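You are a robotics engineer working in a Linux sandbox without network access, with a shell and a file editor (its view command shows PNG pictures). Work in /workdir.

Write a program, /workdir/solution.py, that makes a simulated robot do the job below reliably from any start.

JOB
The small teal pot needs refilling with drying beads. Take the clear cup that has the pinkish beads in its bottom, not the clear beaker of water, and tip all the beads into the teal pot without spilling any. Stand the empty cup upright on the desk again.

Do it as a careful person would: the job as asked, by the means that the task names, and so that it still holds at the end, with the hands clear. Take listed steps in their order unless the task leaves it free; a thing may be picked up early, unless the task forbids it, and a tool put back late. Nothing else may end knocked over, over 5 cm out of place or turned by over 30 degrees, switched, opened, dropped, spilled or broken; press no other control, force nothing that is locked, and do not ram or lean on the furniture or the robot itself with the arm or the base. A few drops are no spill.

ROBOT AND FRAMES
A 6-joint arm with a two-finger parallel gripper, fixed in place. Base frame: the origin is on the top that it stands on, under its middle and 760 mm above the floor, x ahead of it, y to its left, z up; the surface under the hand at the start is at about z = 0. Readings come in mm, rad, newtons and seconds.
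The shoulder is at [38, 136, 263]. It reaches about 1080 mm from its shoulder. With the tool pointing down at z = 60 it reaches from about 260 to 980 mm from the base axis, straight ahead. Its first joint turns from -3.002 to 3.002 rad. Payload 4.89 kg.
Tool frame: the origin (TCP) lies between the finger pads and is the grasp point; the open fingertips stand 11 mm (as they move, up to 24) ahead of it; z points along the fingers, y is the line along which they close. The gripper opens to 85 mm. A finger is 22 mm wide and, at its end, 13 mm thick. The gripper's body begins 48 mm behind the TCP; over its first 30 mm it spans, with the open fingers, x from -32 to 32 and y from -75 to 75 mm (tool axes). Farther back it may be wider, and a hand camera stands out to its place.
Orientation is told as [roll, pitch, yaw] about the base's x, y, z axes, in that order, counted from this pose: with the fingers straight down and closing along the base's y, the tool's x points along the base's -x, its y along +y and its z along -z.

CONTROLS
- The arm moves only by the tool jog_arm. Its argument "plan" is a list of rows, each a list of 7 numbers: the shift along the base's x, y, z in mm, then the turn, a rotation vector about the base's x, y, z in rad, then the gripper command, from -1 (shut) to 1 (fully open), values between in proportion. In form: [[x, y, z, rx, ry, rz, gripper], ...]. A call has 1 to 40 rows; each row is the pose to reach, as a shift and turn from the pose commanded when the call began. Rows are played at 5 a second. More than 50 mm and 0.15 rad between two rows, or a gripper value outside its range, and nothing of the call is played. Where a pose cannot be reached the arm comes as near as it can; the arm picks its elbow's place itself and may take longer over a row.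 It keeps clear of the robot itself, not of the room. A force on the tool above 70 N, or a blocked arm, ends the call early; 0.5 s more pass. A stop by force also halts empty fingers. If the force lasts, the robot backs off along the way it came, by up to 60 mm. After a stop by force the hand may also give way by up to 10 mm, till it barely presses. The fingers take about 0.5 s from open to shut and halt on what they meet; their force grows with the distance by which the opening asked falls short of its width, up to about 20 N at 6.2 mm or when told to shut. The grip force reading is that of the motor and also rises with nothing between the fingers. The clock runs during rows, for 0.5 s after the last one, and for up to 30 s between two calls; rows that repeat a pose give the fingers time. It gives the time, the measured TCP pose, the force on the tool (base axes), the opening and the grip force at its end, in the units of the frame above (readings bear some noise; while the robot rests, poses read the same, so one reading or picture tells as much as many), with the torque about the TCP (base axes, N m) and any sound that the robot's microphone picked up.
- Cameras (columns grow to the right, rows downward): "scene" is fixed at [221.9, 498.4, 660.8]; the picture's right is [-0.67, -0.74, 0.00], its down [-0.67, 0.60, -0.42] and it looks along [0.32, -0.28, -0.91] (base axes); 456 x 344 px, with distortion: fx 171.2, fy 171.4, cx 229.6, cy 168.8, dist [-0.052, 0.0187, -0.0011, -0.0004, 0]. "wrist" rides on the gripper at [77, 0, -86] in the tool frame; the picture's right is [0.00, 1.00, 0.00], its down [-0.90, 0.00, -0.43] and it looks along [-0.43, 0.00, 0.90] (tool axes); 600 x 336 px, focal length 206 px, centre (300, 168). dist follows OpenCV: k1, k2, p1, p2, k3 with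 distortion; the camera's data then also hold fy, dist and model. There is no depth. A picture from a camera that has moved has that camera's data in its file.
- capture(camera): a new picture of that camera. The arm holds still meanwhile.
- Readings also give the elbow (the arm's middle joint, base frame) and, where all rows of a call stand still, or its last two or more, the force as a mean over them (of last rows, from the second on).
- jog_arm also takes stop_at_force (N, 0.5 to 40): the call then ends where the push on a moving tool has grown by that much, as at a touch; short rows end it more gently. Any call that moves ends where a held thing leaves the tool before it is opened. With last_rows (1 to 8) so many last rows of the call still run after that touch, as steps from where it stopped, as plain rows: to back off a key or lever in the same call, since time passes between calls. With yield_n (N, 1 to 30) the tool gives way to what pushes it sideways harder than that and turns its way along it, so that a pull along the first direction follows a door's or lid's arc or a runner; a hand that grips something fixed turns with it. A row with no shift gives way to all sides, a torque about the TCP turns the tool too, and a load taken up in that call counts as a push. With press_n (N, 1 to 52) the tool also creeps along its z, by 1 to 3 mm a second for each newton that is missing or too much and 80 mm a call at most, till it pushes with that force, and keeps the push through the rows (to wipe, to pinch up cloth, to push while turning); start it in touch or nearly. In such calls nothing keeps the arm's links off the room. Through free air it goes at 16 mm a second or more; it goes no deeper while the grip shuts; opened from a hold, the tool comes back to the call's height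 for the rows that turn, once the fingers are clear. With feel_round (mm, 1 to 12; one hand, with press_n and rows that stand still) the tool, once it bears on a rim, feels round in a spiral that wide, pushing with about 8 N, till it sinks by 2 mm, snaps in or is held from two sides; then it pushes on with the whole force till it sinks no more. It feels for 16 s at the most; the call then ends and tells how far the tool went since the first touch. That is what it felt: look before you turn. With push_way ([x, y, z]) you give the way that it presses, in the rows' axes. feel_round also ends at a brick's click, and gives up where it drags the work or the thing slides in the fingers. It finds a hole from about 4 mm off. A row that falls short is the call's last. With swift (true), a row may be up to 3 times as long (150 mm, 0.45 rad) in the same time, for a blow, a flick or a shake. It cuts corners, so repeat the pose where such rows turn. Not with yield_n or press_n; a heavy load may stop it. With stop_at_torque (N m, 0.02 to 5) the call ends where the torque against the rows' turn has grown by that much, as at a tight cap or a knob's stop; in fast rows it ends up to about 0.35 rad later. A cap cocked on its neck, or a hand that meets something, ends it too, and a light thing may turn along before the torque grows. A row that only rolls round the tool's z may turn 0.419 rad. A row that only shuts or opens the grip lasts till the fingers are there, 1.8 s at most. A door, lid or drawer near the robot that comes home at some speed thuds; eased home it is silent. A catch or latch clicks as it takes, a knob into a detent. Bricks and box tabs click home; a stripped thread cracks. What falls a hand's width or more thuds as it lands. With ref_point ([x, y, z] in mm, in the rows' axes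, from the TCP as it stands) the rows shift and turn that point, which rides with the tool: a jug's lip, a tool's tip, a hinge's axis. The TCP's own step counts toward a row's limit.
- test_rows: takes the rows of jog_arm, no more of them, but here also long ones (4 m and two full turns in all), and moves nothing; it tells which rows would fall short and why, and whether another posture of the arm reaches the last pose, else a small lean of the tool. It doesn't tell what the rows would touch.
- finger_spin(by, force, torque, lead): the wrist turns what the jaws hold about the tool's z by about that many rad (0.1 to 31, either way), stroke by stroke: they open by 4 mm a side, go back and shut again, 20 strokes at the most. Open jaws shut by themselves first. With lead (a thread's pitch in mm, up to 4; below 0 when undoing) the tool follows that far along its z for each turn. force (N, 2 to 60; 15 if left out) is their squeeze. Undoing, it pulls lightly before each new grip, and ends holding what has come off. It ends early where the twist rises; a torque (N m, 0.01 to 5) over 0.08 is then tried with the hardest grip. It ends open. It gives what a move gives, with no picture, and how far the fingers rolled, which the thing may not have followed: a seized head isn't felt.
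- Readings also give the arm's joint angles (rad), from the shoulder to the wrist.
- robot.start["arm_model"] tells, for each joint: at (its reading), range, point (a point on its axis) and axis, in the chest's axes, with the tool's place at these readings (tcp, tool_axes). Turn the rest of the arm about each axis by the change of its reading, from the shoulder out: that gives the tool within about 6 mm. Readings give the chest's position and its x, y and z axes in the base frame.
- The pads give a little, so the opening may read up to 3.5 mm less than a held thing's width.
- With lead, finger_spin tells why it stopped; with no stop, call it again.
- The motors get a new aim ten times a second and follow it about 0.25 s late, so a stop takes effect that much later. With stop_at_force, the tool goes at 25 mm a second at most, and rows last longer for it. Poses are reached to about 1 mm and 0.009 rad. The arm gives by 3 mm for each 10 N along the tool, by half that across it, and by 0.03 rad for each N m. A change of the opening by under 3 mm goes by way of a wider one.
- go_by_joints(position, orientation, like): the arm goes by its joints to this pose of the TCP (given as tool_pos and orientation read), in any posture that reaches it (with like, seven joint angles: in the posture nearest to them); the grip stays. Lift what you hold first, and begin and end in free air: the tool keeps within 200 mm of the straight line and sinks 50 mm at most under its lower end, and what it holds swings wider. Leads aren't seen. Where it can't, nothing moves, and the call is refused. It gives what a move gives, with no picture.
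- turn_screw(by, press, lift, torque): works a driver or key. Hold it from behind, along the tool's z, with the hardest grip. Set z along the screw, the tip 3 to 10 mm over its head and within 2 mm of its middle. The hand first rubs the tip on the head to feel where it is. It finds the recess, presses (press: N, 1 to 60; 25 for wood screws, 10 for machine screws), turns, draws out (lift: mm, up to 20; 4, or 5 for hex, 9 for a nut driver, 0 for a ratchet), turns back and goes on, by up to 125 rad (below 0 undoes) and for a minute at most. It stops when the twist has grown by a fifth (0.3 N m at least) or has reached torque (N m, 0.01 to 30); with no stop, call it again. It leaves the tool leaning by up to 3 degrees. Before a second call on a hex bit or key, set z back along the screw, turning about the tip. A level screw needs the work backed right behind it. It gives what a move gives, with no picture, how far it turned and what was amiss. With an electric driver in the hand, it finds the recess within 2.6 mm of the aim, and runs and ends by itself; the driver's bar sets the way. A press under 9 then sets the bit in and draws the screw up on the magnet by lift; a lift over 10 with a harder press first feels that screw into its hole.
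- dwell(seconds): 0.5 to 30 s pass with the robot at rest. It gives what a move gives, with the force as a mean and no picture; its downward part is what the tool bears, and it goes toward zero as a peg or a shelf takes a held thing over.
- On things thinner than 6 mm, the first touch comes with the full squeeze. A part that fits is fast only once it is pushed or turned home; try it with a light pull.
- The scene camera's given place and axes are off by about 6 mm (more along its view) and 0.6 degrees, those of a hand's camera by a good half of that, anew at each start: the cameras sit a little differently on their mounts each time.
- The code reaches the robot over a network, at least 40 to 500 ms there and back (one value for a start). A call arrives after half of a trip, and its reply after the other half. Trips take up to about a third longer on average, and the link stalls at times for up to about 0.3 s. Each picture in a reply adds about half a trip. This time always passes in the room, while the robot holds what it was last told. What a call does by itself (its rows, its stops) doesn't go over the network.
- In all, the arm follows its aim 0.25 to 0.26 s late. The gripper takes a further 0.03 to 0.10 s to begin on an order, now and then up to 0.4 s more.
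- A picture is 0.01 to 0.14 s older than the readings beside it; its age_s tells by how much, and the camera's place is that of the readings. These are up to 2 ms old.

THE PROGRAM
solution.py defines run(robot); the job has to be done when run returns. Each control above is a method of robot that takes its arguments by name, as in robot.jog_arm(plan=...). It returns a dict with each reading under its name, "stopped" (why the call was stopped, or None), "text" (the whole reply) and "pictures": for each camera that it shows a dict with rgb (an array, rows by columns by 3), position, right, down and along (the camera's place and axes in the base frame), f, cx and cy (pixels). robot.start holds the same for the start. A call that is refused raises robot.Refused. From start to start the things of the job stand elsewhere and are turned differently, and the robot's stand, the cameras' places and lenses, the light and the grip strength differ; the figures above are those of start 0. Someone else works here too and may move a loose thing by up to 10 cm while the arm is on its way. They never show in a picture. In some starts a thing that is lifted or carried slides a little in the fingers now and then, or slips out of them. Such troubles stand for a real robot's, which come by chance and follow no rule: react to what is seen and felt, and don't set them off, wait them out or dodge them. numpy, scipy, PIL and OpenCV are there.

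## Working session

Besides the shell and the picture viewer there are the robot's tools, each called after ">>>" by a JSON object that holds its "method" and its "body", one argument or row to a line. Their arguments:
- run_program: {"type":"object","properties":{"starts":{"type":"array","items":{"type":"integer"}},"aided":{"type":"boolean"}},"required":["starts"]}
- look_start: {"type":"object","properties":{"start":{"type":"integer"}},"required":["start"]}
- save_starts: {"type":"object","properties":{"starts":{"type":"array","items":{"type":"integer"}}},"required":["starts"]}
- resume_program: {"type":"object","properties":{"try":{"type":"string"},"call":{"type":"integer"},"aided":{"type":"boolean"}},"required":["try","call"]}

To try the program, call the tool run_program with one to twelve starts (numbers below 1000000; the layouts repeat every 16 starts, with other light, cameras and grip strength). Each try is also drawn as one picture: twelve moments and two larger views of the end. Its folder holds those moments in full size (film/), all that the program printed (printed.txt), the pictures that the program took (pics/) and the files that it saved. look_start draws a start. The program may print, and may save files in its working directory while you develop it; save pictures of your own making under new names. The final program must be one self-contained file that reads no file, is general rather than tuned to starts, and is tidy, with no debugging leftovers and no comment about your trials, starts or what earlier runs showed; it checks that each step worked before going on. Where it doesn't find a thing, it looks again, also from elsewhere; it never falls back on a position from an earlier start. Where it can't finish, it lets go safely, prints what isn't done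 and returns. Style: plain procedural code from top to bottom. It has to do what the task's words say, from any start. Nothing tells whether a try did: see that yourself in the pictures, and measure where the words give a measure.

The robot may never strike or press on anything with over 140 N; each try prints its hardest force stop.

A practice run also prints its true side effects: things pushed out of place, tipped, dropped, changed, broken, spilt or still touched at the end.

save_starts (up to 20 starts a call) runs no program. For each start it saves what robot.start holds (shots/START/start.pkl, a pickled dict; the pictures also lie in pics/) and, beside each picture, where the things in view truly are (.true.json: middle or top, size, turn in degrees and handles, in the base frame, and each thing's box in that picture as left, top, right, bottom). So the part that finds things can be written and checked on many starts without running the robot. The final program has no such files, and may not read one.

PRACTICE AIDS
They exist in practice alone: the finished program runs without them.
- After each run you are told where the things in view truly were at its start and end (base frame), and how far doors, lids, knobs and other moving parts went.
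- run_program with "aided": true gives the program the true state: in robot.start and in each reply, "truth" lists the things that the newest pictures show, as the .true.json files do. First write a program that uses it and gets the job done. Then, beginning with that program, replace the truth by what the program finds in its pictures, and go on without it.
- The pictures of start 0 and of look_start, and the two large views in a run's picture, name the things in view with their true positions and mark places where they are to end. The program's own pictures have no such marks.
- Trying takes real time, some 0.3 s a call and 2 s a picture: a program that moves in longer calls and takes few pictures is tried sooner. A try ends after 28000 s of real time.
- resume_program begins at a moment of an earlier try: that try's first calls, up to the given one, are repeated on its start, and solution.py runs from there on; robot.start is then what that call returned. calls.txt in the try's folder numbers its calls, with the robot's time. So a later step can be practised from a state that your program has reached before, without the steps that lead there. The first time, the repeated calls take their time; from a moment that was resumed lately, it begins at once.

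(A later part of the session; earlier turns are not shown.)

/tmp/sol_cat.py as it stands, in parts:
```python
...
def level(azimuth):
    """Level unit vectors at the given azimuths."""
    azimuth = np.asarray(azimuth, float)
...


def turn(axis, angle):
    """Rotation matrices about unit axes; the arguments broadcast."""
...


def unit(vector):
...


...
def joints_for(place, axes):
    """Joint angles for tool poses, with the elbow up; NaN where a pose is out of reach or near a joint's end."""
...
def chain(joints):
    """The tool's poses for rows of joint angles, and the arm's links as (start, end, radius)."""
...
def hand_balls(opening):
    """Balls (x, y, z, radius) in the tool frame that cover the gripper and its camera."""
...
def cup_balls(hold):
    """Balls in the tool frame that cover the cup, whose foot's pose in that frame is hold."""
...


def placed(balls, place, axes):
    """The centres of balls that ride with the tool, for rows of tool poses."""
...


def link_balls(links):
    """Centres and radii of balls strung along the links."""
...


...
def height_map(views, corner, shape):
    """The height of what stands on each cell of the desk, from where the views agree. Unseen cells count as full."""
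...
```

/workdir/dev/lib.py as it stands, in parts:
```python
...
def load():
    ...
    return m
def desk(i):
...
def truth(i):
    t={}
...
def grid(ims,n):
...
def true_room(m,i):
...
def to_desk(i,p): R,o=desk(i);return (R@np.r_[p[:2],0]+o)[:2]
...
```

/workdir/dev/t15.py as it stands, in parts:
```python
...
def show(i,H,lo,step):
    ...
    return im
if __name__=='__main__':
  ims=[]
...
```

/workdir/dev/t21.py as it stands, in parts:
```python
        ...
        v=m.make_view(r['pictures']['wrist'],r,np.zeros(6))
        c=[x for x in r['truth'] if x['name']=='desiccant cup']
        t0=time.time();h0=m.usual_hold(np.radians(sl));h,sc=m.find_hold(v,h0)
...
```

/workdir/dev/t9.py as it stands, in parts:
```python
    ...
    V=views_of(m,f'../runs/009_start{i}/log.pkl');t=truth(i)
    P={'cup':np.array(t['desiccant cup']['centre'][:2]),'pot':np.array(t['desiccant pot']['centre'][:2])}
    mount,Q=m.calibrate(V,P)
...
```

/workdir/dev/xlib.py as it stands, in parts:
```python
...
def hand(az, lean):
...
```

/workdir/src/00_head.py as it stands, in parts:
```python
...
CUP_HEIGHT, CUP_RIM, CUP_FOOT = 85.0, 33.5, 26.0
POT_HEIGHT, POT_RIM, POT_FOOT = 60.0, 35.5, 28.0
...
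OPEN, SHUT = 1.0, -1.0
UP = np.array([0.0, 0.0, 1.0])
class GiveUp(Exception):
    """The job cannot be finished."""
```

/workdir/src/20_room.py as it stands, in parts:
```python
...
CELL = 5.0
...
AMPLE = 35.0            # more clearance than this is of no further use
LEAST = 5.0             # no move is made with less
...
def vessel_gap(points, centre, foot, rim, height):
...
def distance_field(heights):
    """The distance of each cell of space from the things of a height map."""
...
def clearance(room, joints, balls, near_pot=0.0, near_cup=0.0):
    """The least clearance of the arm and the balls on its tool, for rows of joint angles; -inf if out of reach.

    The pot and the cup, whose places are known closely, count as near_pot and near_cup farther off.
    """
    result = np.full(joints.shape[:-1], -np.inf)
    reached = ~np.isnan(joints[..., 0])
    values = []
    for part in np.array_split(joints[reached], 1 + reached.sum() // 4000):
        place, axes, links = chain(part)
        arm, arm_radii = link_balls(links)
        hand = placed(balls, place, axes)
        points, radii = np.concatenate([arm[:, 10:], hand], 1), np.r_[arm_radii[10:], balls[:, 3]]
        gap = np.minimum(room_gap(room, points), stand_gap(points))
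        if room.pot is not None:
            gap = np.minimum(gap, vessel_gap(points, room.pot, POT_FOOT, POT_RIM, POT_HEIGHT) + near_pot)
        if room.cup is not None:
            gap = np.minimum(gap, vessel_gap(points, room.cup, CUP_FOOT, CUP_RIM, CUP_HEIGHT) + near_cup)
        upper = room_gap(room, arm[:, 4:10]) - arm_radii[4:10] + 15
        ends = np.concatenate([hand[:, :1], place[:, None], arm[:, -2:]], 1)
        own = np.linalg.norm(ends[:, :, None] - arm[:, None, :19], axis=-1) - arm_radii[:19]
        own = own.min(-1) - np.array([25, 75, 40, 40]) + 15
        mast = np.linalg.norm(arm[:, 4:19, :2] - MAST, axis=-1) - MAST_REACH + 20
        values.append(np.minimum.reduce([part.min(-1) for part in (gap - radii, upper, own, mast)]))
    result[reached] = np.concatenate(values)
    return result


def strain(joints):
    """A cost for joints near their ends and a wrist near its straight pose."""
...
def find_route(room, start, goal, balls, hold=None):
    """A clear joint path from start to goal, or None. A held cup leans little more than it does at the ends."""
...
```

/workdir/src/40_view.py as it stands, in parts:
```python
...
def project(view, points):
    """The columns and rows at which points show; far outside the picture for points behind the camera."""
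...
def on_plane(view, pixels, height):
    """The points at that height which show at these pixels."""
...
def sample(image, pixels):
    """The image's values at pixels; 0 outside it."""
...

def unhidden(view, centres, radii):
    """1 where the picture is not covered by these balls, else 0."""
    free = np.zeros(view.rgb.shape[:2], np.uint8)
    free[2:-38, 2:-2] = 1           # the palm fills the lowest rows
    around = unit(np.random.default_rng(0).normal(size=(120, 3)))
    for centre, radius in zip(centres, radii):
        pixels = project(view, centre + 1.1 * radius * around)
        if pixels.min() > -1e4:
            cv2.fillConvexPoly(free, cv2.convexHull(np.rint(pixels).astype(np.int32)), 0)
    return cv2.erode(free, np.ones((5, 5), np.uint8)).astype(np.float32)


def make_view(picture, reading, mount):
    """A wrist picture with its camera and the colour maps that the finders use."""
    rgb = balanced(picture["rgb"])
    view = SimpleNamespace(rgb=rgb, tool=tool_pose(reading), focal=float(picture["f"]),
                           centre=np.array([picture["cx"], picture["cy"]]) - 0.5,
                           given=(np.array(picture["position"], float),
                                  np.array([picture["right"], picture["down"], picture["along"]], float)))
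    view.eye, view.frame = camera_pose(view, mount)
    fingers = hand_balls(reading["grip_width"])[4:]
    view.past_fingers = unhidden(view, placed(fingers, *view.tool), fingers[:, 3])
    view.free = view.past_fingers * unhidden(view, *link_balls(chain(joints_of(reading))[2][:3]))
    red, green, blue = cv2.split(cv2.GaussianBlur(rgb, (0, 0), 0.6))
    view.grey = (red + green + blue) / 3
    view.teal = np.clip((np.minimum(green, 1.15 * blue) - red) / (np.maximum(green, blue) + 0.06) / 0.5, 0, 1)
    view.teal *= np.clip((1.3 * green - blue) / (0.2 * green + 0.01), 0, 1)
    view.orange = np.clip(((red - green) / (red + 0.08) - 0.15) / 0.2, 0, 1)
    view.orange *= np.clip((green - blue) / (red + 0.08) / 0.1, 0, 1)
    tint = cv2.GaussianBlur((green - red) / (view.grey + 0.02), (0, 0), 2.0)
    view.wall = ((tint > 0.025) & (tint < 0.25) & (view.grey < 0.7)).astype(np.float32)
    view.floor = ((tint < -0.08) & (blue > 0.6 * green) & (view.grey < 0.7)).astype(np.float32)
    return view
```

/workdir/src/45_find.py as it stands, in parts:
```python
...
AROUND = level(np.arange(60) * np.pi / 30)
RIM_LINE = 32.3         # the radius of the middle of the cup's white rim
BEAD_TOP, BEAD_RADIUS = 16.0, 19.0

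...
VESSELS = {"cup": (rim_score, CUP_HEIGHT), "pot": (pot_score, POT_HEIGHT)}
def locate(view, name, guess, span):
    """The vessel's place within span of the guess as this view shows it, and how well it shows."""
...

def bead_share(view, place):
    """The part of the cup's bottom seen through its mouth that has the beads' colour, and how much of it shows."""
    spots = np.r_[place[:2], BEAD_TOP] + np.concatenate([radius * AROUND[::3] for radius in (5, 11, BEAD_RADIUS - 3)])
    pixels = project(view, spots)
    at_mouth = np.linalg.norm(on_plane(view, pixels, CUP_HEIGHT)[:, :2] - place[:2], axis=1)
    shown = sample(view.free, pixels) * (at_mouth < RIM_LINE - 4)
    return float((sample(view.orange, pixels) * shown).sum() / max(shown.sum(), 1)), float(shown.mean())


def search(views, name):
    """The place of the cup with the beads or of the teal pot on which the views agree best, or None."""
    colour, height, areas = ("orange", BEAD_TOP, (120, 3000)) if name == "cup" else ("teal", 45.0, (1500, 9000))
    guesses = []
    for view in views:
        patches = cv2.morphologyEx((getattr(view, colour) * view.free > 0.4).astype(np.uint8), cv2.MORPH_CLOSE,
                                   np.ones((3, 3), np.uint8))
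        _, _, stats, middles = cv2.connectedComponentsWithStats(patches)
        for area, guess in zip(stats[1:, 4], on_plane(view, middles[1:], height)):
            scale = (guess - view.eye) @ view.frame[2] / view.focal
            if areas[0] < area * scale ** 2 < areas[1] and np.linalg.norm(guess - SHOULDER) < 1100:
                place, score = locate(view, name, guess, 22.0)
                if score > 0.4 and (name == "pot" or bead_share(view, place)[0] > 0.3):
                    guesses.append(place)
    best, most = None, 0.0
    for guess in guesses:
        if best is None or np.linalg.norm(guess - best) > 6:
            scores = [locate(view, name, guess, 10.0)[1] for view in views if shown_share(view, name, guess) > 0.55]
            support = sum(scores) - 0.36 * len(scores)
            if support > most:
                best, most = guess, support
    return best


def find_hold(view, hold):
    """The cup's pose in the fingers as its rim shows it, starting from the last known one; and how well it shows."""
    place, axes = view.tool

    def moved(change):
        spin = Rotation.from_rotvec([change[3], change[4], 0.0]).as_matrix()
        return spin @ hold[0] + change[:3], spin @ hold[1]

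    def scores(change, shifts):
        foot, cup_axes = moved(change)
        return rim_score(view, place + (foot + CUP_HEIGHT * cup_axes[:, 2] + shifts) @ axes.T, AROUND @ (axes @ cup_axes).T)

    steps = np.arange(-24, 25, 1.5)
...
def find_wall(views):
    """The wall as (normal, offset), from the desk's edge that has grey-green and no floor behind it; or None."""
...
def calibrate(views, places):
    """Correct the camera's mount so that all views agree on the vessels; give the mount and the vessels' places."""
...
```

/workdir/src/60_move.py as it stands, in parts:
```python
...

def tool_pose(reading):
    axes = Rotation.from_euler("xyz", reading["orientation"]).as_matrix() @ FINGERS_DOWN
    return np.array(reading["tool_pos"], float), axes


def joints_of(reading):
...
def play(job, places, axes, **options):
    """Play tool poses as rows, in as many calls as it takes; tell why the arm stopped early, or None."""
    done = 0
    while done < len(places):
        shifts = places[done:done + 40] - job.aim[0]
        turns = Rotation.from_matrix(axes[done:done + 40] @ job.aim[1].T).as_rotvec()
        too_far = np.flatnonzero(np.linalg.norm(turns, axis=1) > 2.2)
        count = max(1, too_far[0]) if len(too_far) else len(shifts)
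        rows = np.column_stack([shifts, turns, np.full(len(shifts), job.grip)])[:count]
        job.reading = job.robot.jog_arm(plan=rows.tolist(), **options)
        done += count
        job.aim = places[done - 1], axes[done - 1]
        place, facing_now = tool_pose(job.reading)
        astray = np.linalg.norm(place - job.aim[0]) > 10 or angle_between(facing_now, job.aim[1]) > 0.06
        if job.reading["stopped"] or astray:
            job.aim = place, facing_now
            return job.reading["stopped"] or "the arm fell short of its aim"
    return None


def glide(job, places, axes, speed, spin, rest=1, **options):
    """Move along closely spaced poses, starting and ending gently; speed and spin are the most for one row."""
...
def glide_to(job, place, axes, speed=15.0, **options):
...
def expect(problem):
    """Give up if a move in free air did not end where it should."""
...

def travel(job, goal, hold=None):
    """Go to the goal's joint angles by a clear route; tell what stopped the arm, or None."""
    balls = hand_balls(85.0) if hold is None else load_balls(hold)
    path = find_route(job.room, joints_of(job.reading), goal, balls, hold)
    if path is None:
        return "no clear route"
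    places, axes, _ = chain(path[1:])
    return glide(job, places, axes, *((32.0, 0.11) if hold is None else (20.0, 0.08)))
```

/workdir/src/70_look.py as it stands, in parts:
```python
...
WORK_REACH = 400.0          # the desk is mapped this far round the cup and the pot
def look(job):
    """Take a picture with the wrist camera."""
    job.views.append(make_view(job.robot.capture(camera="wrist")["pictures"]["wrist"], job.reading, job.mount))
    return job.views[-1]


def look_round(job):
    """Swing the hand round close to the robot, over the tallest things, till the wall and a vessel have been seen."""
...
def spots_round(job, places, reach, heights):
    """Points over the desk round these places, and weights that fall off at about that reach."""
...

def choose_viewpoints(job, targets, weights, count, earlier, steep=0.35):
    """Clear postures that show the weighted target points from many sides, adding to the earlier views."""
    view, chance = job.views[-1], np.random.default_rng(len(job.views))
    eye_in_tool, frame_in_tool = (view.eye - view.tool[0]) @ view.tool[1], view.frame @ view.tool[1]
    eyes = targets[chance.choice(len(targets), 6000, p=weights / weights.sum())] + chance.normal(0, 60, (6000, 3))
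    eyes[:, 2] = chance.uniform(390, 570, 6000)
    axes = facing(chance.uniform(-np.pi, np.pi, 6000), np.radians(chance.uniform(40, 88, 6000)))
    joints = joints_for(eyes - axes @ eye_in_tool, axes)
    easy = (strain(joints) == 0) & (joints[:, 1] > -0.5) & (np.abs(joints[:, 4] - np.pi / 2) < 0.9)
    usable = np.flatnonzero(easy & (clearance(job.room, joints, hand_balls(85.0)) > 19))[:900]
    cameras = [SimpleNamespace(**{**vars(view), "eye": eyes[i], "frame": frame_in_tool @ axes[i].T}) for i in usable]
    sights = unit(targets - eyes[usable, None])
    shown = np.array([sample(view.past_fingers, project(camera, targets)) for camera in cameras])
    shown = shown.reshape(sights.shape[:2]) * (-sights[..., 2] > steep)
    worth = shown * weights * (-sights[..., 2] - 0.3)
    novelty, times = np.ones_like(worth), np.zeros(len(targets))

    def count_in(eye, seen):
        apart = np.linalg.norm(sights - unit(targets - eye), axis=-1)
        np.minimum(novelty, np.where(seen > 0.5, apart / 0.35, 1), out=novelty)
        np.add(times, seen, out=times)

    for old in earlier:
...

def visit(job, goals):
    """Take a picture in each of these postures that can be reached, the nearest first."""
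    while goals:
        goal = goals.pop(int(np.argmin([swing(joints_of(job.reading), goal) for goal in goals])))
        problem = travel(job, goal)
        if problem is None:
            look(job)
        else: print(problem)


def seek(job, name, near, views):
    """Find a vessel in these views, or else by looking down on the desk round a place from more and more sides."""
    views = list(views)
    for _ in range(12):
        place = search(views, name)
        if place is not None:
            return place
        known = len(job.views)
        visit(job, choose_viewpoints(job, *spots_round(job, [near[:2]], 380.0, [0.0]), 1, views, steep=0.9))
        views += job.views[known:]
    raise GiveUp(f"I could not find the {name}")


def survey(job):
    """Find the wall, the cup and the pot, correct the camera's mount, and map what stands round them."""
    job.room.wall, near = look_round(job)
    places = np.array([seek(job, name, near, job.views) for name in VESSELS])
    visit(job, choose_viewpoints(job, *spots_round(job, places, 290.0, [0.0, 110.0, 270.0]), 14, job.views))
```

View /workdir/dev/a.png

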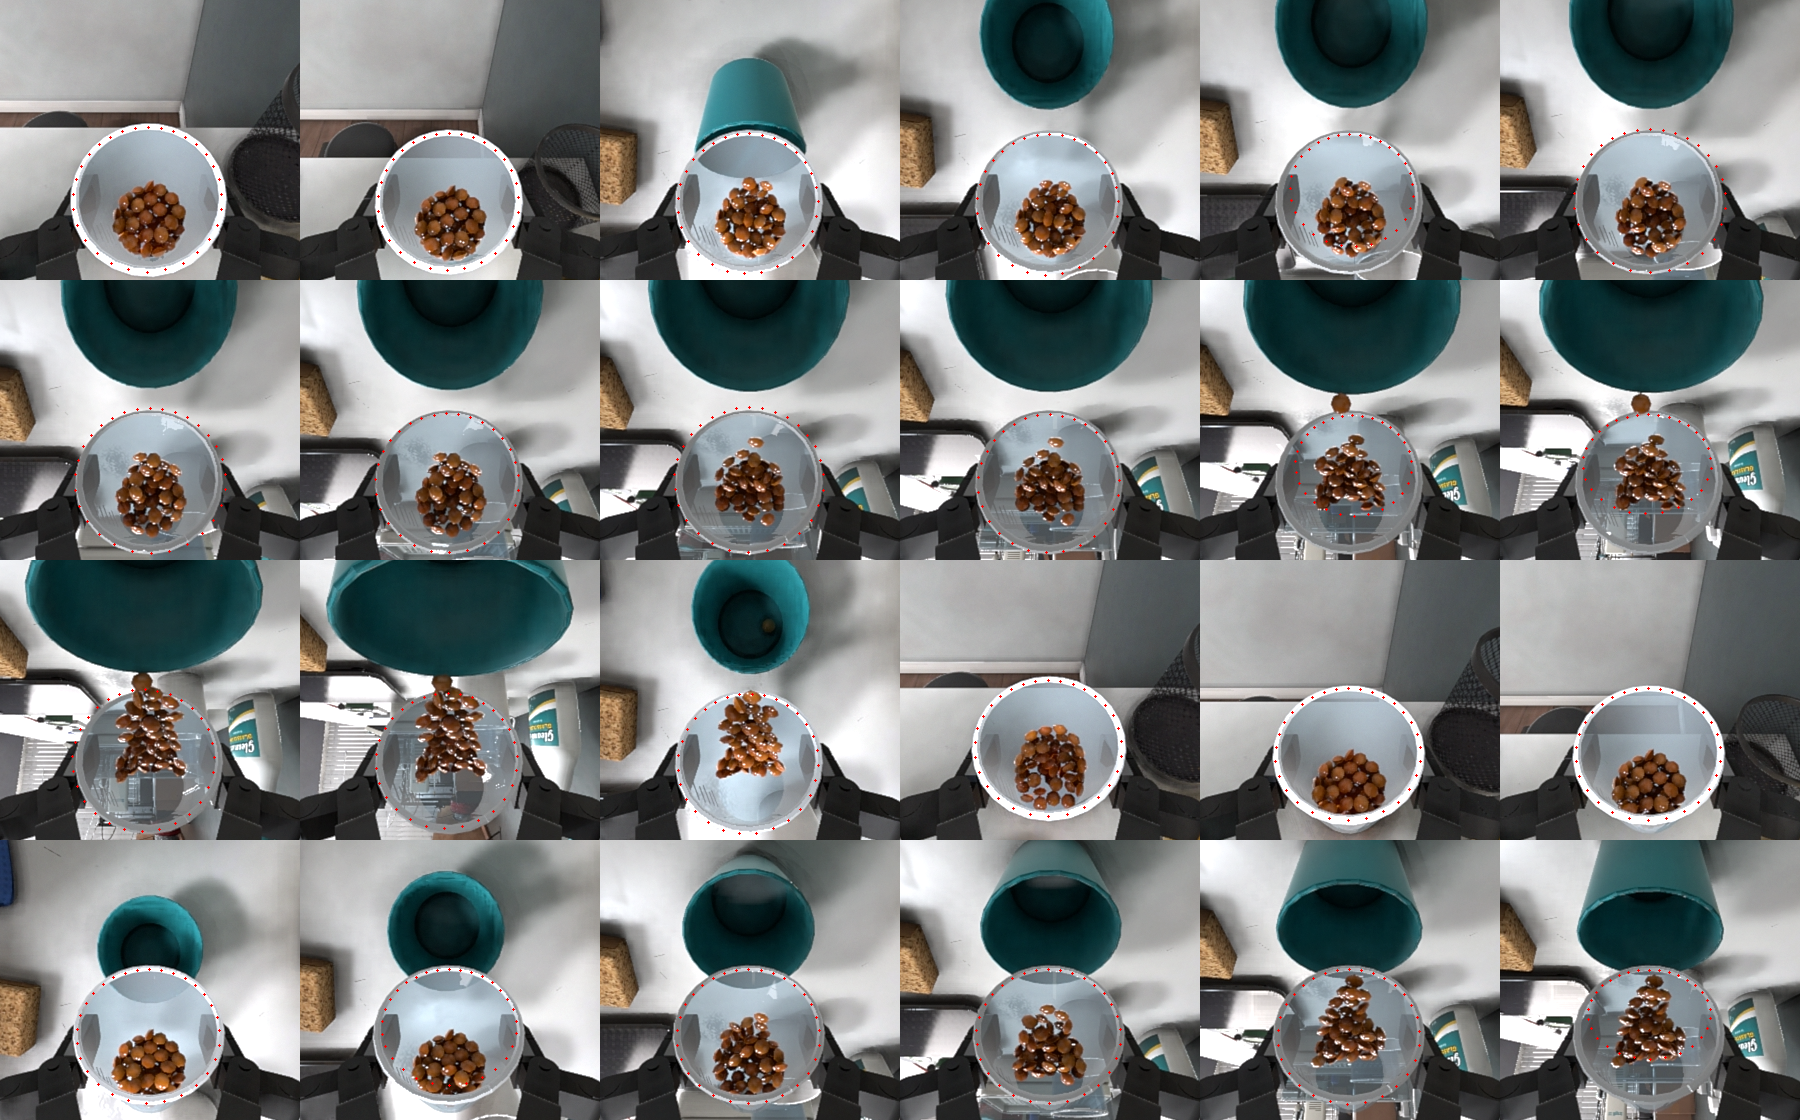

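```bash
cd /workdir; cat > src/30_plan.py <<'E'


# ---------------------------------------------------------------- planning the grasp and the pour

GRIP_WIDTH = 64.5
GRASPS = ((6, 66.0), (14, 60.0), (22, 57.0), (30, 57.0), (38, 57.0), (46, 57.0))     # the fingers' slope and height
LIFT = 70.0
TILT_HOVER, TILT_READY, TILT_FLOW, TILT_FULL = np.radians([20, 60, 92, 124])
TILTS = np.radians([20, 40, 60, 72, 84, 95, 105, 115, 124])
LIP_SHORT = 9.0         # the lip stays this far short of the pot's middle
LIP_GAP = 10.0          # and at least this far above its rim
NEAR_POT, NEAR_CUP = 25.0, 35.0


def facing(heading, slope):
    """Tool axes with the fingers pointing along heading, slope below the level, and the camera on top."""
    slope = np.asarray(slope, float)[..., None]
    z = np.cos(slope) * level(heading) - np.sin(slope) * UP
    x = np.sin(slope) * level(heading) + np.cos(slope) * UP
    return np.stack([x, np.cross(z, x), z], -1)


def hold_for(degrees, height):
    """The pose of the cup's foot in the tool frame after a grasp; the cup's x points away from the hand."""
    axes = facing(0.0, np.radians(degrees)).T
    return -height * axes[:, 2], axes


def tool_balls(hold):
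    return hand_balls(85.0) if hold is None else np.vstack([hand_balls(GRIP_WIDTH), cup_balls(hold)])


def approach(cup, hold, heading):
    """The tool's places from above and behind a standing cup down to this hold on it, and the tool's axes."""
    back, rise = np.array([[45, 62], [33, 41], [20, 20], [10, 8], [0, 0]], float).T[..., None]
    axes = turn(UP, heading) @ hold[1].T
    at_cup = np.r_[cup[:2], 0] - axes @ hold[0]
    return at_cup[..., None, :] - back * level(heading)[..., None, :] + rise * UP, axes


def grasp_options(room, hold):
    """The sides from which the open hand can come to this hold on the cup, or leave it; the best first."""
    headings = np.radians(np.arange(0, 360, 7.5))
    places, axes = approach(room.cup, hold, headings)
    joints = joints_for(places, axes[:, None])
    lifted = joints_for(places[:, -1] + LIFT * UP, axes)
    gaps = np.minimum(clearance(room, joints, tool_balls(None), near_pot=5, near_cup=NEAR_CUP).min(-1),
                      clearance(changed(room, cup=None), lifted, tool_balls(hold)))
    gaps[~(np.ptp(joints, axis=1).max(-1) < 1.0)] = -np.inf
    scores = np.minimum(gaps, AMPLE) + 0.1 * np.minimum(gaps, 2 * AMPLE) - 6 * strain(joints).max(-1)
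    return [SimpleNamespace(score=scores[i], gap=gaps[i], hold=hold, heading=headings[i], above=joints[i, 0],
                            lifted=lifted[i]) for i in np.argsort(-scores) if gaps[i] > LEAST]


def changed(original, **changes):
    return SimpleNamespace(**{**vars(original), **changes})


def pour_pose(pot, hold, direction, side, extra, tilt):
    """The tool's pose with the cup tilted towards direction and its lip over the pot; the arguments broadcast.

    side says where on the rim the lip is, counted from the point opposite the hand; extra raises the lip.
    """
    direction, side, extra, tilt = np.broadcast_arrays(direction, side, extra, tilt)
    cup_axes = turn(level(direction + np.pi / 2), tilt) @ turn(UP, direction - side)
    lip_in_cup = CUP_RIM * level(side) + CUP_HEIGHT * UP
    foot_drop = np.maximum(0, CUP_HEIGHT * np.cos(tilt) + (CUP_FOOT - CUP_RIM) * np.sin(tilt))
    lip = np.r_[pot[:2], POT_HEIGHT + LIP_GAP] - LIP_SHORT * level(direction) + (foot_drop + extra)[..., None] * UP
    axes = cup_axes @ hold[1].T
    foot = lip - np.einsum("...ij,...j->...i", cup_axes, lip_in_cup)
    return foot - axes @ hold[0], axes


def pour_options(room, hold):
    """Ways to pour from a cup held so, the best first."""
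    grids = np.meshgrid(np.radians(np.arange(0, 360, 10)), np.radians(np.arange(-90, 91, 15)), [0.0, 7.0, 15.0, 24.0])
    direction, side, extra = (grid.ravel() for grid in grids)
    joints = joints_for(*pour_pose(room.pot, hold, direction[:, None], side[:, None], extra[:, None], TILTS))
    gaps = np.where(np.abs(np.diff(joints, axis=1)).max((1, 2)) < 0.8, np.inf, -np.inf)
    balls, room = tool_balls(hold), changed(room, cup=None)
    for step in reversed(range(len(TILTS))):
        alive = gaps > LEAST
        place, axes, _ = chain(joints[alive, step])
        over_pot = vessel_gap(placed(balls, place, axes), room.pot, POT_FOOT, POT_RIM, POT_HEIGHT) - balls[:, 3]
        gap = clearance(room, joints[alive, step], balls, near_pot=NEAR_POT)
        gaps[alive] = np.minimum(gaps[alive], np.where(over_pot.min(-1) > 6.0, gap, -np.inf))
    scores = np.minimum(gaps, AMPLE - 2) - 0.45 * extra - 3 * np.abs(side) - 6 * strain(joints).max(-1)
    return [SimpleNamespace(score=scores[i], gap=gaps[i], way=(direction[i], side[i], extra[i]), hover=joints[i, 0],
                            ready=joints[i, 2]) for i in np.argsort(-scores) if gaps[i] > LEAST]


def swing(a, b):
    """A cost for the joints' travel between two postures."""
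    return np.abs(a - b) @ [1.0, 1.0, 1.0, 1.0, 1.0, 1.5]


def pair_score(option, other_gap, a, b):
    """How good an option is, given the travel that it needs; the tighter of two clearances counts extra."""
    return option.score - 0.7 * max(0, 18 - min(option.gap, other_gap)) - 1.5 * swing(a, b)


def first_routed(room, choices):
    """Of (option, start, goal, hold), the first option whose route is clear, or None; near repeats are skipped."""
    tried = []
    for option, start, goal, hold in choices:
        if len(tried) < 6 and all(swing(start, a) + swing(goal, b) > 1.5 for a, b in tried):
            if find_route(changed(room, cup=None), start, goal, tool_balls(hold), hold) is not None:
                return option
            tried.append((start, goal))
    return None


def plan_grasp(room):
    """The best grasp from which the cup can be carried to a clear pour, or None."""
    pairs = []
    for degrees, height in GRASPS:
        hold = hold_for(degrees, height)
        grasps = grasp_options(room, hold)
        pours = pour_options(room, hold)[:150] if grasps else []
        pairs += [(grasp.score + pair_score(pour, grasp.gap, grasp.lifted, pour.hover) - 0.1 * abs(degrees - 26),
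                   grasp, pour) for grasp in grasps for pour in pours]
    pairs.sort(key=lambda pair: -pair[0])
    return first_routed(room, ((grasp, grasp.lifted, pour.hover, grasp.hold) for _, grasp, pour in pairs[:3000]))


def plan_pour(room, hold, joints):
    """The best pour that can be reached from these joint angles, or None."""
    pours = sorted(pour_options(room, hold), key=lambda pour: -pair_score(pour, AMPLE, joints, pour.hover))
    return first_routed(room, ((pour, joints, pour.hover, hold) for pour in pours))


def plan_release(room, hold, joints):
    """The best way to stand the cup at room.cup that can be reached from these joint angles, or None."""
    ways = sorted(grasp_options(room, hold), key=lambda way: -pair_score(way, AMPLE, joints, way.lifted))
    return first_routed(room, ((way, joints, way.lifted, hold) for way in ways))
E
python3 - <<'E'
p='/workdir/src/20_room.py';s=open(p).read()
s=s.replace('''    values = []
    for part in''','''    values = [np.zeros(0)]
    for part in''')
open(p,'w').write(s)
p='/workdir/src/00_head.py';s=open(p).read()
s+='''

class Slipped(Exception):
    """The cup has left the fingers."""
'''
open(p,'w').write(s)
p='/workdir/src/60_move.py';s=open(p).read()
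s=s.replace('''        if job.reading["stopped"] or astray:
            job.aim = place, facing_now
            return''','''        if job.reading["stopped"] or astray:
            job.aim = place, facing_now
        if job.hold is not None and job.reading["grip_width"] < GRIP_WIDTH - 14:
            raise Slipped
        if job.reading["stopped"] or astray:
            return''')
a=s.index('def travel(')
s=s[:a]+'''def travel(job, goal):
    """Go to the goal's joint angles by a clear route; tell what stopped the arm, or None."""
    path = find_route(job.room, joints_of(job.reading), goal, tool_balls(job.hold), job.hold)
    if path is None:
        return "no clear route"
    places, axes, _ = chain(path[1:])
    return glide(job, places, axes, *((32.0, 0.11) if job.hold is None else (22.0, 0.09)))


def set_grip(job, grip):
    """Open or shut the fingers where the hand is."""
    job.grip = grip
    job.reading = job.robot.jog_arm(plan=[[0.0] * 6 + [grip]] * 4)
'''
open(p,'w').write(s)
p='/workdir/src/40_view.py';s=open(p).read()
a=s.index('def unhidden');b=s.index('def make_view')
s=s[:a]+'''def unhidden(view, bodies):
    """1 where the picture is not covered by these convex bodies, each given by points on it, else 0."""
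    free = np.zeros(view.rgb.shape[:2], np.uint8)
    free[2:-38, 2:-2] = 1           # the palm fills the lowest rows
    for pixels in project(view, bodies):
        if pixels.min() > -1e4:
            cv2.fillConvexPoly(free, cv2.convexHull(np.rint(pixels).astype(np.int32)), 0)
    return cv2.erode(free, np.ones((5, 5), np.uint8)).astype(np.float32)


def ball_skins(centres, radii):
    return centres[:, None] + 1.1 * radii[:, None, None] * unit(np.random.default_rng(0).normal(size=(120, 3)))


'''+s[b:]
s=s.replace("def make_view(picture, reading, mount):","def make_view(picture, reading, mount, hold=None):")
a=s.index("    view.past_fingers =");b=s.index("    red, green, blue =")
s=s[:a]+'''    view.past_fingers = view.past_hand = unhidden(view, ball_skins(placed(fingers, *view.tool), fingers[:, 3]))
    if hold is not None:
        cup = ball_skins(placed(cup_balls(hold), *view.tool), cup_balls(hold)[:, 3])
        view.past_hand = view.past_fingers * unhidden(view, cup.reshape(1, -1, 3))
    view.free = view.past_hand * unhidden(view, ball_skins(*link_balls(chain(joints_of(reading))[2][:3])))
'''+s[b:]
open(p,'w').write(s)
p='/workdir/src/45_find.py';s=open(p).read()
s=s.replace('''    place, axes = view.tool

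    def moved''','''    view = changed(view, free=view.past_fingers)
    place, axes = view.tool

    def moved''')
a=s.index('def bead_share');b=s.index('def search')
s=s[:a]+'''def bead_share(view, name, place):
    """The part of a vessel's bottom seen through its mouth that has the beads' colour, and how much of it shows."""
    spots = np.r_[place[:2], BEAD_LEVEL] + BOTTOM
    pixels = project(view, spots)
    at_mouth = np.linalg.norm(on_plane(view, pixels, VESSELS[name][1])[:, :2] - place[:2], axis=1)
    shown = sample(view.free, pixels) * (at_mouth < RIM_LINE - 3)
    return float((sample(view.orange, pixels) * shown).sum() / max(shown.sum(), 1)), float(shown.mean())


'''+s[b:]
s=s.replace("BEAD_TOP, BEAD_RADIUS = 16.0, 19.0","""BEAD_LEVEL = 10.0
BOTTOM = np.array([(x, y, 0) for x in range(-24, 25) for y in range(-24, 25) if np.hypot(x, y) < 24])""")
s=s.replace('("orange", BEAD_TOP,','("orange", BEAD_LEVEL,').replace("bead_share(view, place)[0] > 0.3","bead_share(view, name, place)[0] > 0.2")
open(p,'w').write(s)

p='/workdir/src/70_look.py';s=open(p).read()
s=s.replace('''    job.views.append(make_view(job.robot.capture(camera="wrist")["pictures"]["wrist"], job.reading, job.mount))
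''','''    picture = job.robot.capture(camera="wrist")["pictures"]["wrist"]
    job.views.append(make_view(picture, job.reading, job.mount, job.hold))
''')
a=s.index('def choose_viewpoints');b=s.index('    sights = unit(targets')
s=s[:a]+'''def choose_viewpoints(job, targets, weights, count, earlier, steep=0.35, heights=(390, 570)):
    """Clear postures that show the weighted targets from many sides, adding to the earlier views.

    Only lines of sight that fall by more than steep for each unit of their length count.
    """
    view, chance = job.views[-1], np.random.default_rng(len(job.views))
    eye_in_tool, frame_in_tool = (view.eye - view.tool[0]) @ view.tool[1], view.frame @ view.tool[1]
    eyes = targets[chance.choice(len(targets), 6000, p=weights / weights.sum())]
    eyes = eyes + chance.normal(0, 25 if steep > 0.95 else 70, (6000, 3))
    eyes[:, 2] = chance.uniform(*heights, 6000)
    headings, share = chance.uniform(-np.pi, np.pi, 6000), chance.random(6000)
    if job.hold is None:
        axes = facing(headings, 0.7 + 0.83 * share)
    else:
        axes = turn(level(headings + np.pi / 2), 0.6 * share) @ turn(UP, headings) @ job.hold[1].T
    joints = joints_for(eyes - axes @ eye_in_tool, axes)
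    easy = (strain(joints) == 0) & (joints[:, 1] > -0.5) & (np.abs(joints[:, 4] - np.pi / 2) < 1.0)
    usable = np.flatnonzero(easy & (clearance(job.room, joints, tool_balls(job.hold)) > 19))[:900]
    cameras = [changed(view, eye=eyes[i], frame=frame_in_tool @ axes[i].T) for i in usable]
'''+s[b:]
s=s.replace("sample(view.past_fingers, project(camera","sample(view.past_hand, project(camera")
s=s.replace('''    worth = shown * weights * (-sights[..., 2] - 0.3)
''','''    worth = shown * weights * (-sights[..., 2] - 0.3) * (1 - 0.012 * swing(joints[usable], joints_of(job.reading)))[:, None]
''')
a=s.index('def visit');
s=s[:a]+'''def visit(job, goals):
    """Take a picture in each of these postures that can be reached, the nearest first; give the views."""
    views = []
    while goals:
        problem = travel(job, goals.pop(int(np.argmin(swing(np.array(goals), joints_of(job.reading))))))
        if problem != NO_ROUTE:
            expect(problem)
            views.append(look(job))
    return views


def seek(job, name, near, views):
    """Find a vessel in these views, or else by looking down on the desk ever farther round a place."""
    views = list(views)
    for reach in np.arange(130.0, 500.0, 30.0):
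        place = search(views, name)
        if place is not None:
            return place
        spots = spots_round(job, [near[:2]], reach, [0.0])
        views += visit(job, choose_viewpoints(job, *spots, 1, views, steep=0.9 if name == "cup" else 0.6))
    raise GiveUp(f"I could not find the {name}")


def confirm(job, name):
    """Look whether the vessel still stands where it was seen; if not, find it anew. Either way, note its place."""
    view, old = look(job), getattr(job.room, name)
    place, score = locate(view, name, old, 8.0)
    stayed = score > 0.45 and np.linalg.norm(place - old) < 6
    setattr(job.room, name, place if stayed else seek(job, name, old, [view]))
    return stayed


def survey(job):
    """Find the wall, the cup and the pot, correct the camera's mount, and map what stands round them."""
    room = job.room
    room.wall, near = look_round(job)
    places = {name: seek(job, name, near, job.views) for name in VESSELS}
    both = np.array(list(places.values()))
    visit(job, choose_viewpoints(job, *spots_round(job, both, 290.0, [0.0, 110.0, 270.0]), 14, job.views))
    job.mount, places = calibrate(job.views, places)
    room.wall = find_wall(job.views) or room.wall
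    room.corner = np.r_[both.min(0) - WORK_REACH, 0.0]
    heights = height_map(job.views, room.corner, ((np.ptp(both, axis=0) + 2 * WORK_REACH) / CELL).astype(int))
    cells = room.corner[:2] + CELL * np.moveaxis(np.indices(heights.shape), 0, -1)
    for place in places.values():
        heights[np.linalg.norm(cells - place, axis=-1) < POT_RIM + 11] = 0
    room.heights, room.field = heights, distance_field(heights)
    room.cup, room.pot = places["cup"], places["pot"]
'''
open(p,'w').write(s)
p='/workdir/src/60_move.py';s=open(p).read()
s=s.replace('return "no clear route"','return NO_ROUTE').replace('def tool_pose(reading):','NO_ROUTE = "no clear route"\n\n\ndef tool_pose(reading):')
open(p,'w').write(s)
E
cat > src/80_job.py <<'E'


# ---------------------------------------------------------------- the steps of the job

def hover_over_cup(job):
    """Bring the open hand above the cup, following it if it has been moved; give the grasp."""
    for _ in range(5):
        grasp = plan_grasp(job.room)
        if grasp is None:
            raise GiveUp("there is no room to take the cup and pour from it")
        place, axes, _ = chain(grasp.above)
        high = joints_for(place + np.array([110, 110, 70])[:, None] * UP
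                          - np.array([50, 0, 0])[:, None] * level(grasp.heading), axes)
        goals = [*high[clearance(job.room, high, tool_balls(None)) > 15][:1], grasp.above]
        for goal in goals:
            expect(travel(job, goal))
            if not confirm(job, "cup"):
                break
        else:
            return grasp
    raise GiveUp("the cup does not stay in its place")


def check_hold(job):
    """Look how the cup sits in the fingers."""
    hold, score = find_hold(look(job), job.hold)
    if score > 0.7:
        job.hold = hold
    return score > 0.7


def back_out(job, heading):
    """Open the fingers and leave the cup the way the hand came to it."""
    job.hold = None
    set_grip(job, OPEN)
    places = approach(np.zeros(2), (np.zeros(3), np.eye(3)), heading)[0][::-1] + job.aim[0]
    expect(glide(job, places, np.array([job.aim[1]] * len(places)), 10.0, 0.06))


def pick_up(job):
    """Take the cup and lift it."""
    for _ in range(3):
        grasp = hover_over_cup(job)
        places, axes = approach(job.room.cup, grasp.hold, grasp.heading)
        if glide(job, places, np.array([axes] * len(places)), 5.0, 0.03, stop_at_force=10.0) is not None:
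            expect(glide_to(job, places[0], axes))
            continue
        set_grip(job, SHUT)
        if abs(job.reading["grip_width"] - GRIP_WIDTH) < 5:
            job.hold, job.stand, job.room.cup = grasp.hold, job.room.cup, None
            expect(glide_to(job, places[-1] + LIFT * UP, axes, speed=12.0))
            check_hold(job)
            return
        back_out(job, grasp.heading)
    raise GiveUp("I could not get hold of the cup")


def line_up(job):
    """Carry the cup to the pot, following the pot if it has been moved, till it is ready to pour; give the way."""
    for _ in range(5):
        pour = plan_pour(job.room, job.hold, joints_of(job.reading))
        if pour is not None:
            expect(travel(job, pour.hover))
            check_hold(job)
            pour = plan_pour(job.room, job.hold, joints_of(job.reading))
        if pour is None:
            return None
        expect(travel(job, pour.ready))
        if confirm(job, "pot"):
            return pour.way
    raise GiveUp("the pot does not stay in its place")


def tip(job, way):
    """Tip the cup slowly about its lip, let the beads run out, and bring it back."""
    for start, end, spin, rest in ((TILT_READY, TILT_FLOW, 0.05, 0), (TILT_FLOW, TILT_FULL, 0.014, 8),
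                                   (TILT_FULL, TILT_HOVER, 0.07, 1)):
        poses = pour_pose(job.room.pot, job.hold, *way, np.linspace(start, end, 30))
        expect(glide(job, *poses, 12.0, spin, rest))


def put_down(job):
    """Stand the cup upright where it stood, or on the bare desk near by, and take the hand away."""
    for shift in (0.0, 40.0, 80.0, 120.0):
        room = changed(job.room, cup=job.stand + shift * unit(job.room.pot - job.stand))
        way = plan_release(room, job.hold, joints_of(job.reading))
        if way is not None:
            break
    else:
        raise GiveUp("there is no room to stand the cup")
    expect(travel(job, way.lifted))
    check_hold(job)
    places, axes = approach(room.cup, job.hold, way.heading)
    expect(glide_to(job, places[-1] + 14 * UP, axes, speed=12.0))
    if glide_to(job, places[-1] - 14 * UP, axes, speed=2.0, stop_at_force=3.0) is None:
        raise GiveUp("the cup did not meet the desk")
    job.room.cup = room.cup
    back_out(job, way.heading)


def beads_in(job, name):
    """Look straight down into a vessel; give the share of its bottom that beads cover, or None if it is not seen."""
    place = getattr(job.room, name)
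    spots = np.concatenate([np.r_[place, height] + 30 * AROUND[::5] for height in (0.0, CUP_HEIGHT)])
    for top in (300, 380, 460):
        for view in visit(job, choose_viewpoints(job, spots, np.ones(len(spots)), 1, [], 0.96, (top - 70, top))):
            place, score = locate(view, name, place, 12.0)
            share, shown = bead_share(view, name, place)
            if score > 0.4 and shown > 0.9:
                setattr(job.room, name, place)
                return share
    return None


def run(robot):
    job = SimpleNamespace(robot=robot, reading=robot.start, aim=tool_pose(robot.start), grip=OPEN, hold=None,
                          mount=np.zeros(6), room=SimpleNamespace(field=None, wall=None, cup=None, pot=None))
    job.views = [make_view(robot.start["pictures"]["wrist"], robot.start, job.mount)]
    survey(job)
    pick_up(job)
    way = line_up(job)
    tip(job, way)
    put_down(job)
    print(beads_in(job, "cup"), beads_in(job, "pot"))
E
cat > dev/x6.py <<'E'


# ---- development wrapper
import pickle, time as _time, sys as _sys
_log=[];_trace=[];_job=[]
def _note(*a): _trace.append(' '.join(str(np.round(x,2).tolist()) if isinstance(x,(np.ndarray,float,np.floating)) else str(x) for x in a))
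class _Spy:
    def __init__(s,r): s.r=r;s.start=r.start;s.Refused=r.Refused;s.last=r.start;_log.append(('start',r.start))
    def capture(s,**k):
        c=s.r.capture(**k);f=_sys._getframe(2).f_code.co_name;_log.append((f,{**s.last,**c}))
        T={t['name'][-3:]:np.array(t['centre']).round().tolist()+[t.get('tilt')] for t in c.get('truth',[]) if 'desiccant' in t['name']}
        _note('  pic',len(_log)-1,f,T);return c
    def jog_arm(s,**k):
        s.last=r=s.r.jog_arm(**k)
        _note('  jog',len(k['plan']),r['time_s'],np.round(r['tool_pos']),'w',r['grip_width'],'f',np.array(r['ft_force']),r['stopped'] or '',[ (a,b) for a,b in r.items() if 'press' in a or 'leant' in a or 'reach' in a or 'sound' in a] or '');return r
    def __getattr__(s,n): return getattr(s.r,n)
def _wrap(name,show):
    f=globals()[name]
    def g(*a,**k):
        t=_time.process_time();r=f(*a,**k);_note(name,f'[{_time.process_time()-t:.0f}s]',*show(a,r));return r
    globals()[name]=g
_D=np.degrees
_wrap('plan_grasp',lambda a,r:[None] if r is None else ['slope',_D(np.arcsin(-r.hold[1][2,2])),'head',_D(r.heading),'gap',r.gap])
_wrap('plan_release',lambda a,r:[None] if r is None else ['head',_D(r.heading),'gap',r.gap])
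_wrap('plan_pour',lambda a,r:[None] if r is None else ['dir,side',_D(r.way[:2]),'extra',r.way[2],'gap',r.gap])
_wrap('find_hold',lambda a,r:[r[0][0]+85*r[0][1][:,2],'slope',_D(np.arcsin(-r[0][1][2,2])),'score',r[1]])
_wrap('confirm',lambda a,r:[a[1],r,getattr(a[0].room,a[1])])
_wrap('seek',lambda a,r:[a[1],r])
_wrap('beads_in',lambda a,r:[a[1],r])
_wrap('survey',lambda a,r:[_job.append(a[0]),a[0].room.cup,a[0].room.pot,a[0].room.wall[0],a[0].room.wall[1],len(a[0].views)])
_run=run
def run(robot):
    spy=_Spy(robot)
    try: _run(spy)
    finally:
        for k,v in spy.last.items():
            if 'press' in k or 'leant' in k: print(k,v)
        open('trace.txt','w').write('\n'.join(_trace)+'\n')
        pickle.dump(_log,open('log.pkl','wb'))
        if _job: pickle.dump({k:v for k,v in vars(_job[0].room).items() if k!='field'}|{'mount':_job[0].mount},open('room.pkl','wb'))
E
cat > dev/t3.py <<'E'
from lib import *
import time
m=load();rooms={}
def rep(i,room):
    t0=time.time();g=m.plan_grasp(room);R,o=desk(i);a0=np.arctan2(R[0,1],R[0,0])
    s=f'{i} cup {to_desk(i,room.cup)} pot {to_desk(i,room.pot)} '
    if g is None: print(s,'NONE');return
    t1=time.time();p=m.plan_pour(room,g.hold,g.lifted);D=np.degrees
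    print(s,f'slope {D(np.arcsin(-g.hold[1][2,2])):.0f} head {D(g.heading-a0)%360:.0f} gap {g.gap:.0f} | dir {D(p.way[0]-a0)%360:.0f} side {D(p.way[1]):.0f} extra {p.way[2]} gap {p.gap:.0f} swing {m.swing(g.lifted,p.hover):.1f} {t1-t0:.1f}s',flush=True)
def room_of(i):
    k={0:0,5:0,8:0,13:13}.get(i,1)
    if k not in rooms: rooms[k]=true_room(m,k)
    return rooms[k]
if __name__=='__main__':
  for i in range(16):
    room=room_of(i);t=truth(i)
    room.cup=np.array(t['desiccant cup']['centre'][:2]);room.pot=np.array(t['desiccant pot']['centre'][:2])
    rep(i,room)
E
cd dev; python3 t3.py
```

```text
0 cup [-128.   522.6] pot [-306.9  476.6]  slope 38 head 75 gap 34 | dir 145 side 60 extra 15.0 gap 35 swing 1.9 1.9s
1 cup [-250.8  411.5] pot [-98.8 456.1]  slope 30 head 45 gap 35 | dir 115 side 75 extra 15.0 gap 26 swing 1.8 1.8s
2 cup [-331.4  424.3] pot [-167.4  437. ]  slope 30 head 52 gap 39 | dir 115 side 75 extra 15.0 gap 34 swing 1.3 2.3s
3 cup [-287.6  470.9] pot [-149.   462.4]  slope 30 head 68 gap 40 | dir 115 side 60 extra 15.0 gap 29 swing 1.3 2.4s
4 cup [-216.2  502.8] pot [-129.2  390.3]  slope 30 head 45 gap 38 | dir 115 side 75 extra 15.0 gap 32 swing 1.4 2.1s
5 cup [-316.8  427.1] pot [-160.5  475.9]  slope 30 head 165 gap 36 | dir 175 side 15 extra 0.0 gap 27 swing 2.9 2.7s
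6 cup [-344.9  492.9] pot [-204.1  504.9]  slope 30 head 45 gap 40 | dir 345 side -30 extra 0.0 gap 20 swing 1.6 2.8s
7 cup [-342.7  485.1] pot [-120.7  427.1]  slope 30 head 45 gap 42 | dir 105 side 75 extra 15.0 gap 29 swing 1.5 2.4s
8 cup [-306.2  498.5] pot [-172.5  429.9]  slope 38 head 83 gap 42 | dir 125 side 45 extra 7.0 gap 32 swing 1.5 3.7s
9 cup [-358.3  388.9] pot [-105.9  491.4]  slope 38 head 83 gap 42 | dir 125 side 75 extra 24.0 gap 24 swing 1.6 2.3s
10 cup [-346.3  396.7] pot [-57.8 620.1]  slope 14 head 202 gap 24 | dir 135 side 60 extra 15.0 gap 10 swing 8.3 3.4s
11 cup [-192.1  406.6] pot [-89.6 598.2]  slope 22 head 338 gap 34 | dir 145 side 45 extra 7.0 gap 25 swing 9.8 3.5s
12 cup [-237.4  477.3] pot [-137.7  425.7]  slope 30 head 38 gap 29 | dir 105 side 75 extra 15.0 gap 30 swing 1.1 2.6s
13 cup [-291.3  384. ] pot [-24.8 579.8]  slope 22 head 82 gap 14 | dir 125 side 75 extra 15.0 gap 6 swing 1.8 1.2s
14 cup [-186.5  439.1] pot [-86.1 606. ]  slope 22 head 345 gap 34 | dir 145 side 45 extra 7.0 gap 21 swing 9.9 3.6s
15 cup [-267.8  507.7] pot [-178.   398.1]  slope 30 head 52 gap 35 | dir 125 side 75 extra 15.0 gap 34 swing 1.2 1.8s
```

```bash
cd /workdir; python3 - <<'E'
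p='/workdir/src/30_plan.py';s=open(p).read()
s=s.replace('''TILT_HOVER, TILT_READY, TILT_FLOW, TILT_FULL = np.radians([20, 60, 92, 124])
TILTS = np.radians([20, 40, 60, 72, 84, 95, 105, 115, 124])''','''TILT_HOVER, TILT_READY, TILT_FLOW, TILT_FULL = np.radians([25, 60, 92, 124])
TILTS = np.radians([60, 72, 84, 95, 105, 115, 124])''')
a=s.index('    scores = np.minimum(gaps, AMPLE - 2)');b=s.index('def swing')
s=s[:a]+'''    scores = np.minimum(gaps, 22) + 0.15 * np.minimum(gaps, AMPLE) - 0.4 * extra - 3 * np.abs(side)
    scores -= 6 * strain(joints).max(-1)
    return [SimpleNamespace(score=scores[i], gap=gaps[i], way=(direction[i], side[i], extra[i]), ready=joints[i, 0])
            for i in np.argsort(-scores) if gaps[i] > LEAST]


def roomy_near(room, hold, place, axes, shifts, near):
    """Joint angles for the first of the shifted poses that has room and needs no great swing from near, or None."""
    joints = joints_for(place + shifts, axes)
    good = (clearance(room, joints, tool_balls(hold)) > 18) & (np.abs(joints - near).max(1) < 1.3)
    return joints[np.argmax(good)] if good.any() else None


'''+s[b:]
s=s.replace("pour.hover","pour.ready")
open(p,'w').write(s)
p='/workdir/src/80_job.py';s=open(p).read()
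a=s.index('        place, axes, _ = chain(grasp.above)');b=s.index('            expect(travel(job, goal))')
s=s[:a]+'''        shifts = np.c_[[110, 110, 70]] * UP - np.c_[[50, 0, 0]] * level(grasp.heading)
        high = roomy_near(job.room, None, *chain(grasp.above)[:2], shifts, grasp.above)
        for goal in [grasp.above] if high is None else [high, grasp.above]:
'''+s[b:]
a=s.index('        pour = plan_pour(job.room, job.hold, joints_of(job.reading))\n        if pour is not None:');b=s.index('        if pour is None:\n            return None')
s=s[:a]+'''        pour = plan_pour(job.room, job.hold, joints_of(job.reading))
        if pour is not None:
            shifts = np.c_[[15, 15, 50, 50]] * UP - np.c_[[20, 60, 60, 130]] * job.room.wall[0]
            hover = roomy_near(job.room, job.hold, *pour_pose(job.room.pot, job.hold, *pour.way, TILT_HOVER), shifts,
                               pour.ready)
            if hover is not None and travel(job, hover) is None and check_hold(job):
                pour = plan_pour(job.room, job.hold, joints_of(job.reading))
'''+s[b:]
s=s.replace("(TILT_FULL, TILT_HOVER, 0.07, 1)","(TILT_FULL, TILT_READY, 0.07, 1)")
open(p,'w').write(s)
E
cd dev; sed -i 's/p.hover/p.ready/' t3.py; python3 t3.py | cut -d']' -f3; cd ..;  cat src/*.py dev/x6.py > solution.py; python3 -c "import solution"; python3 -m pyflakes solution.py 2>&1 | head
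```

```text
  slope 38 head 75 gap 34 | dir 25 side 0 extra 0.0 gap 22 swing 4.9 1.7s
  slope 30 head 338 gap 42 | dir 255 side -15 extra 0.0 gap 21 swing 3.5 2.2s
  slope 30 head 345 gap 42 | dir 265 side -30 extra 0.0 gap 24 swing 3.4 2.2s
  slope 30 head 45 gap 42 | dir 265 side -30 extra 0.0 gap 22 swing 4.5 2.3s
  slope 30 head 45 gap 38 | dir 95 side 30 extra 0.0 gap 22 swing 3.5 2.1s
  slope 30 head 165 gap 36 | dir 165 side 15 extra 0.0 gap 26 swing 2.7 2.9s
  slope 30 head 45 gap 40 | dir 285 side -30 extra 0.0 gap 23 swing 3.5 2.6s
  slope 38 head 150 gap 36 | dir 155 side 0 extra 0.0 gap 22 swing 3.6 1.7s
  slope 38 head 83 gap 42 | dir 125 side 45 extra 7.0 gap 32 swing 2.1 1.8s
  slope 30 head 338 gap 39 | dir 265 side -30 extra 0.0 gap 19 swing 3.2 1.5s
  slope 14 head 202 gap 24 | dir 135 side 60 extra 15.0 gap 10 swing 7.4 2.2s
  slope 22 head 338 gap 34 | dir 145 side 45 extra 7.0 gap 25 swing 7.8 3.0s
  slope 38 head 30 gap 33 | dir 245 side -15 extra 0.0 gap 21 swing 4.4 1.9s
  slope 22 head 82 gap 14 | dir 135 side 75 extra 15.0 gap 8 swing 2.2 0.9s
  slope 22 head 345 gap 34 | dir 145 side 45 extra 7.0 gap 21 swing 8.0 3.4s
  slope 30 head 52 gap 35 | dir 105 side 45 extra 7.0 gap 28 swing 2.7 1.8s
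python3.13: No module named pyflakes
```

>>> {"method": "run_program", "body": {
  "starts": [2],
  "aided": true
}}

```text
start 2: the program crashed; ended at 161 s after 56 calls; force stops 0; side effects: none; picture: runs/012_start2/film.png
truly, at the start (base frame, mm): desiccant cup middle [101.0, 499.0, 43.0], turned -3.0 degrees; desiccant pot middle [226.0, 392.0, 30.0], turned 56.0 degrees; pen pot middle [223.0, 640.0, 49.0], turned -45.0 degrees; folded cleaning cloth middle [-14.0, 325.0, 10.0], turned -41.0 degrees; masking tape middle [424.0, 470.0, 515.0], turned 124.0 degrees; failed print middle [296.0, 578.0, 8.0], turned -45.0 degrees; failed print middle [320.0, 554.0, 10.0], turned -36.0 degrees; sanding block middle [138.0, 237.0, 15.0], turned 35.0 degrees; scrap tray middle [322.0, 555.0, 18.0], turned -45.0 degrees; wire brush middle [-26.0, 918.0, 423.0], turned 45.0 degrees; failed print middle [345.0, 529.0, 11.0], turned -27.0 degrees; masking tape middle [208.0, 685.0, 717.0], turned 124.0 degrees
truly, at the end (base frame, mm): desiccant cup middle [101.0, 499.0, 43.0], turned -3.0 degrees; desiccant pot middle [226.0, 392.0, 30.0], turned 56.0 degrees; pen pot middle [223.0, 640.0, 49.0], turned -45.0 degrees; failed print middle [296.0, 578.0, 8.0], turned -45.0 degrees; failed print middle [320.0, 554.0, 10.0], turned -36.0 degrees; scrap tray middle [322.0, 555.0, 18.0], turned -45.0 degrees; folded cleaning cloth middle [-14.0, 325.0, 10.0], turned -41.0 degrees; failed print middle [345.0, 529.0, 11.0], turned -27.0 degrees; masking tape middle [424.0, 470.0, 515.0], turned 124.0 degrees; sanding block middle [138.0, 237.0, 15.0], turned 35.0 degrees; brush cup middle [368.0, 297.0, 38.0], turned -45.0 degrees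; spray bottle trigger middle [501.0, 355.0, 225.0], turned to -0.0 degrees (shut 0.0, open 20.0)
truly, parts that move: spray bottle trigger turns from 0 (shut) to 20 (open) degrees: -0 at the start, -0 to -0 on the way, -0 at the end; dryer lid turns from 0 (shut) to 95 (open) degrees: -0 at the start, -0 to -0 on the way, -0 at the end; bench scale tare button slides from 0 (shut) to 2 (open) mm: -0 at the start, -0 to -0 on the way, -0 at the end; dryer start key slides from 0 (shut) to 2 (open) mm: -0 at the start, -0 to -0 on the way, -0 at the end
Traceback (most recent call last):
  File "solution.py", line 1160, in run
    try: _run(spy)
         ~~~~^^^^^
  File "solution.py", line 1122, in run
    pick_up(job)
    ~~~~~~~^^^^^
  File "solution.py", line 1043, in pick_up
    grasp = hover_over_cup(job)
  File "solution.py", line 1021, in hover_over_cup
    raise GiveUp("the cup does not stay in its place")
<run_path>.GiveUp: the cup does not stay in its place
```

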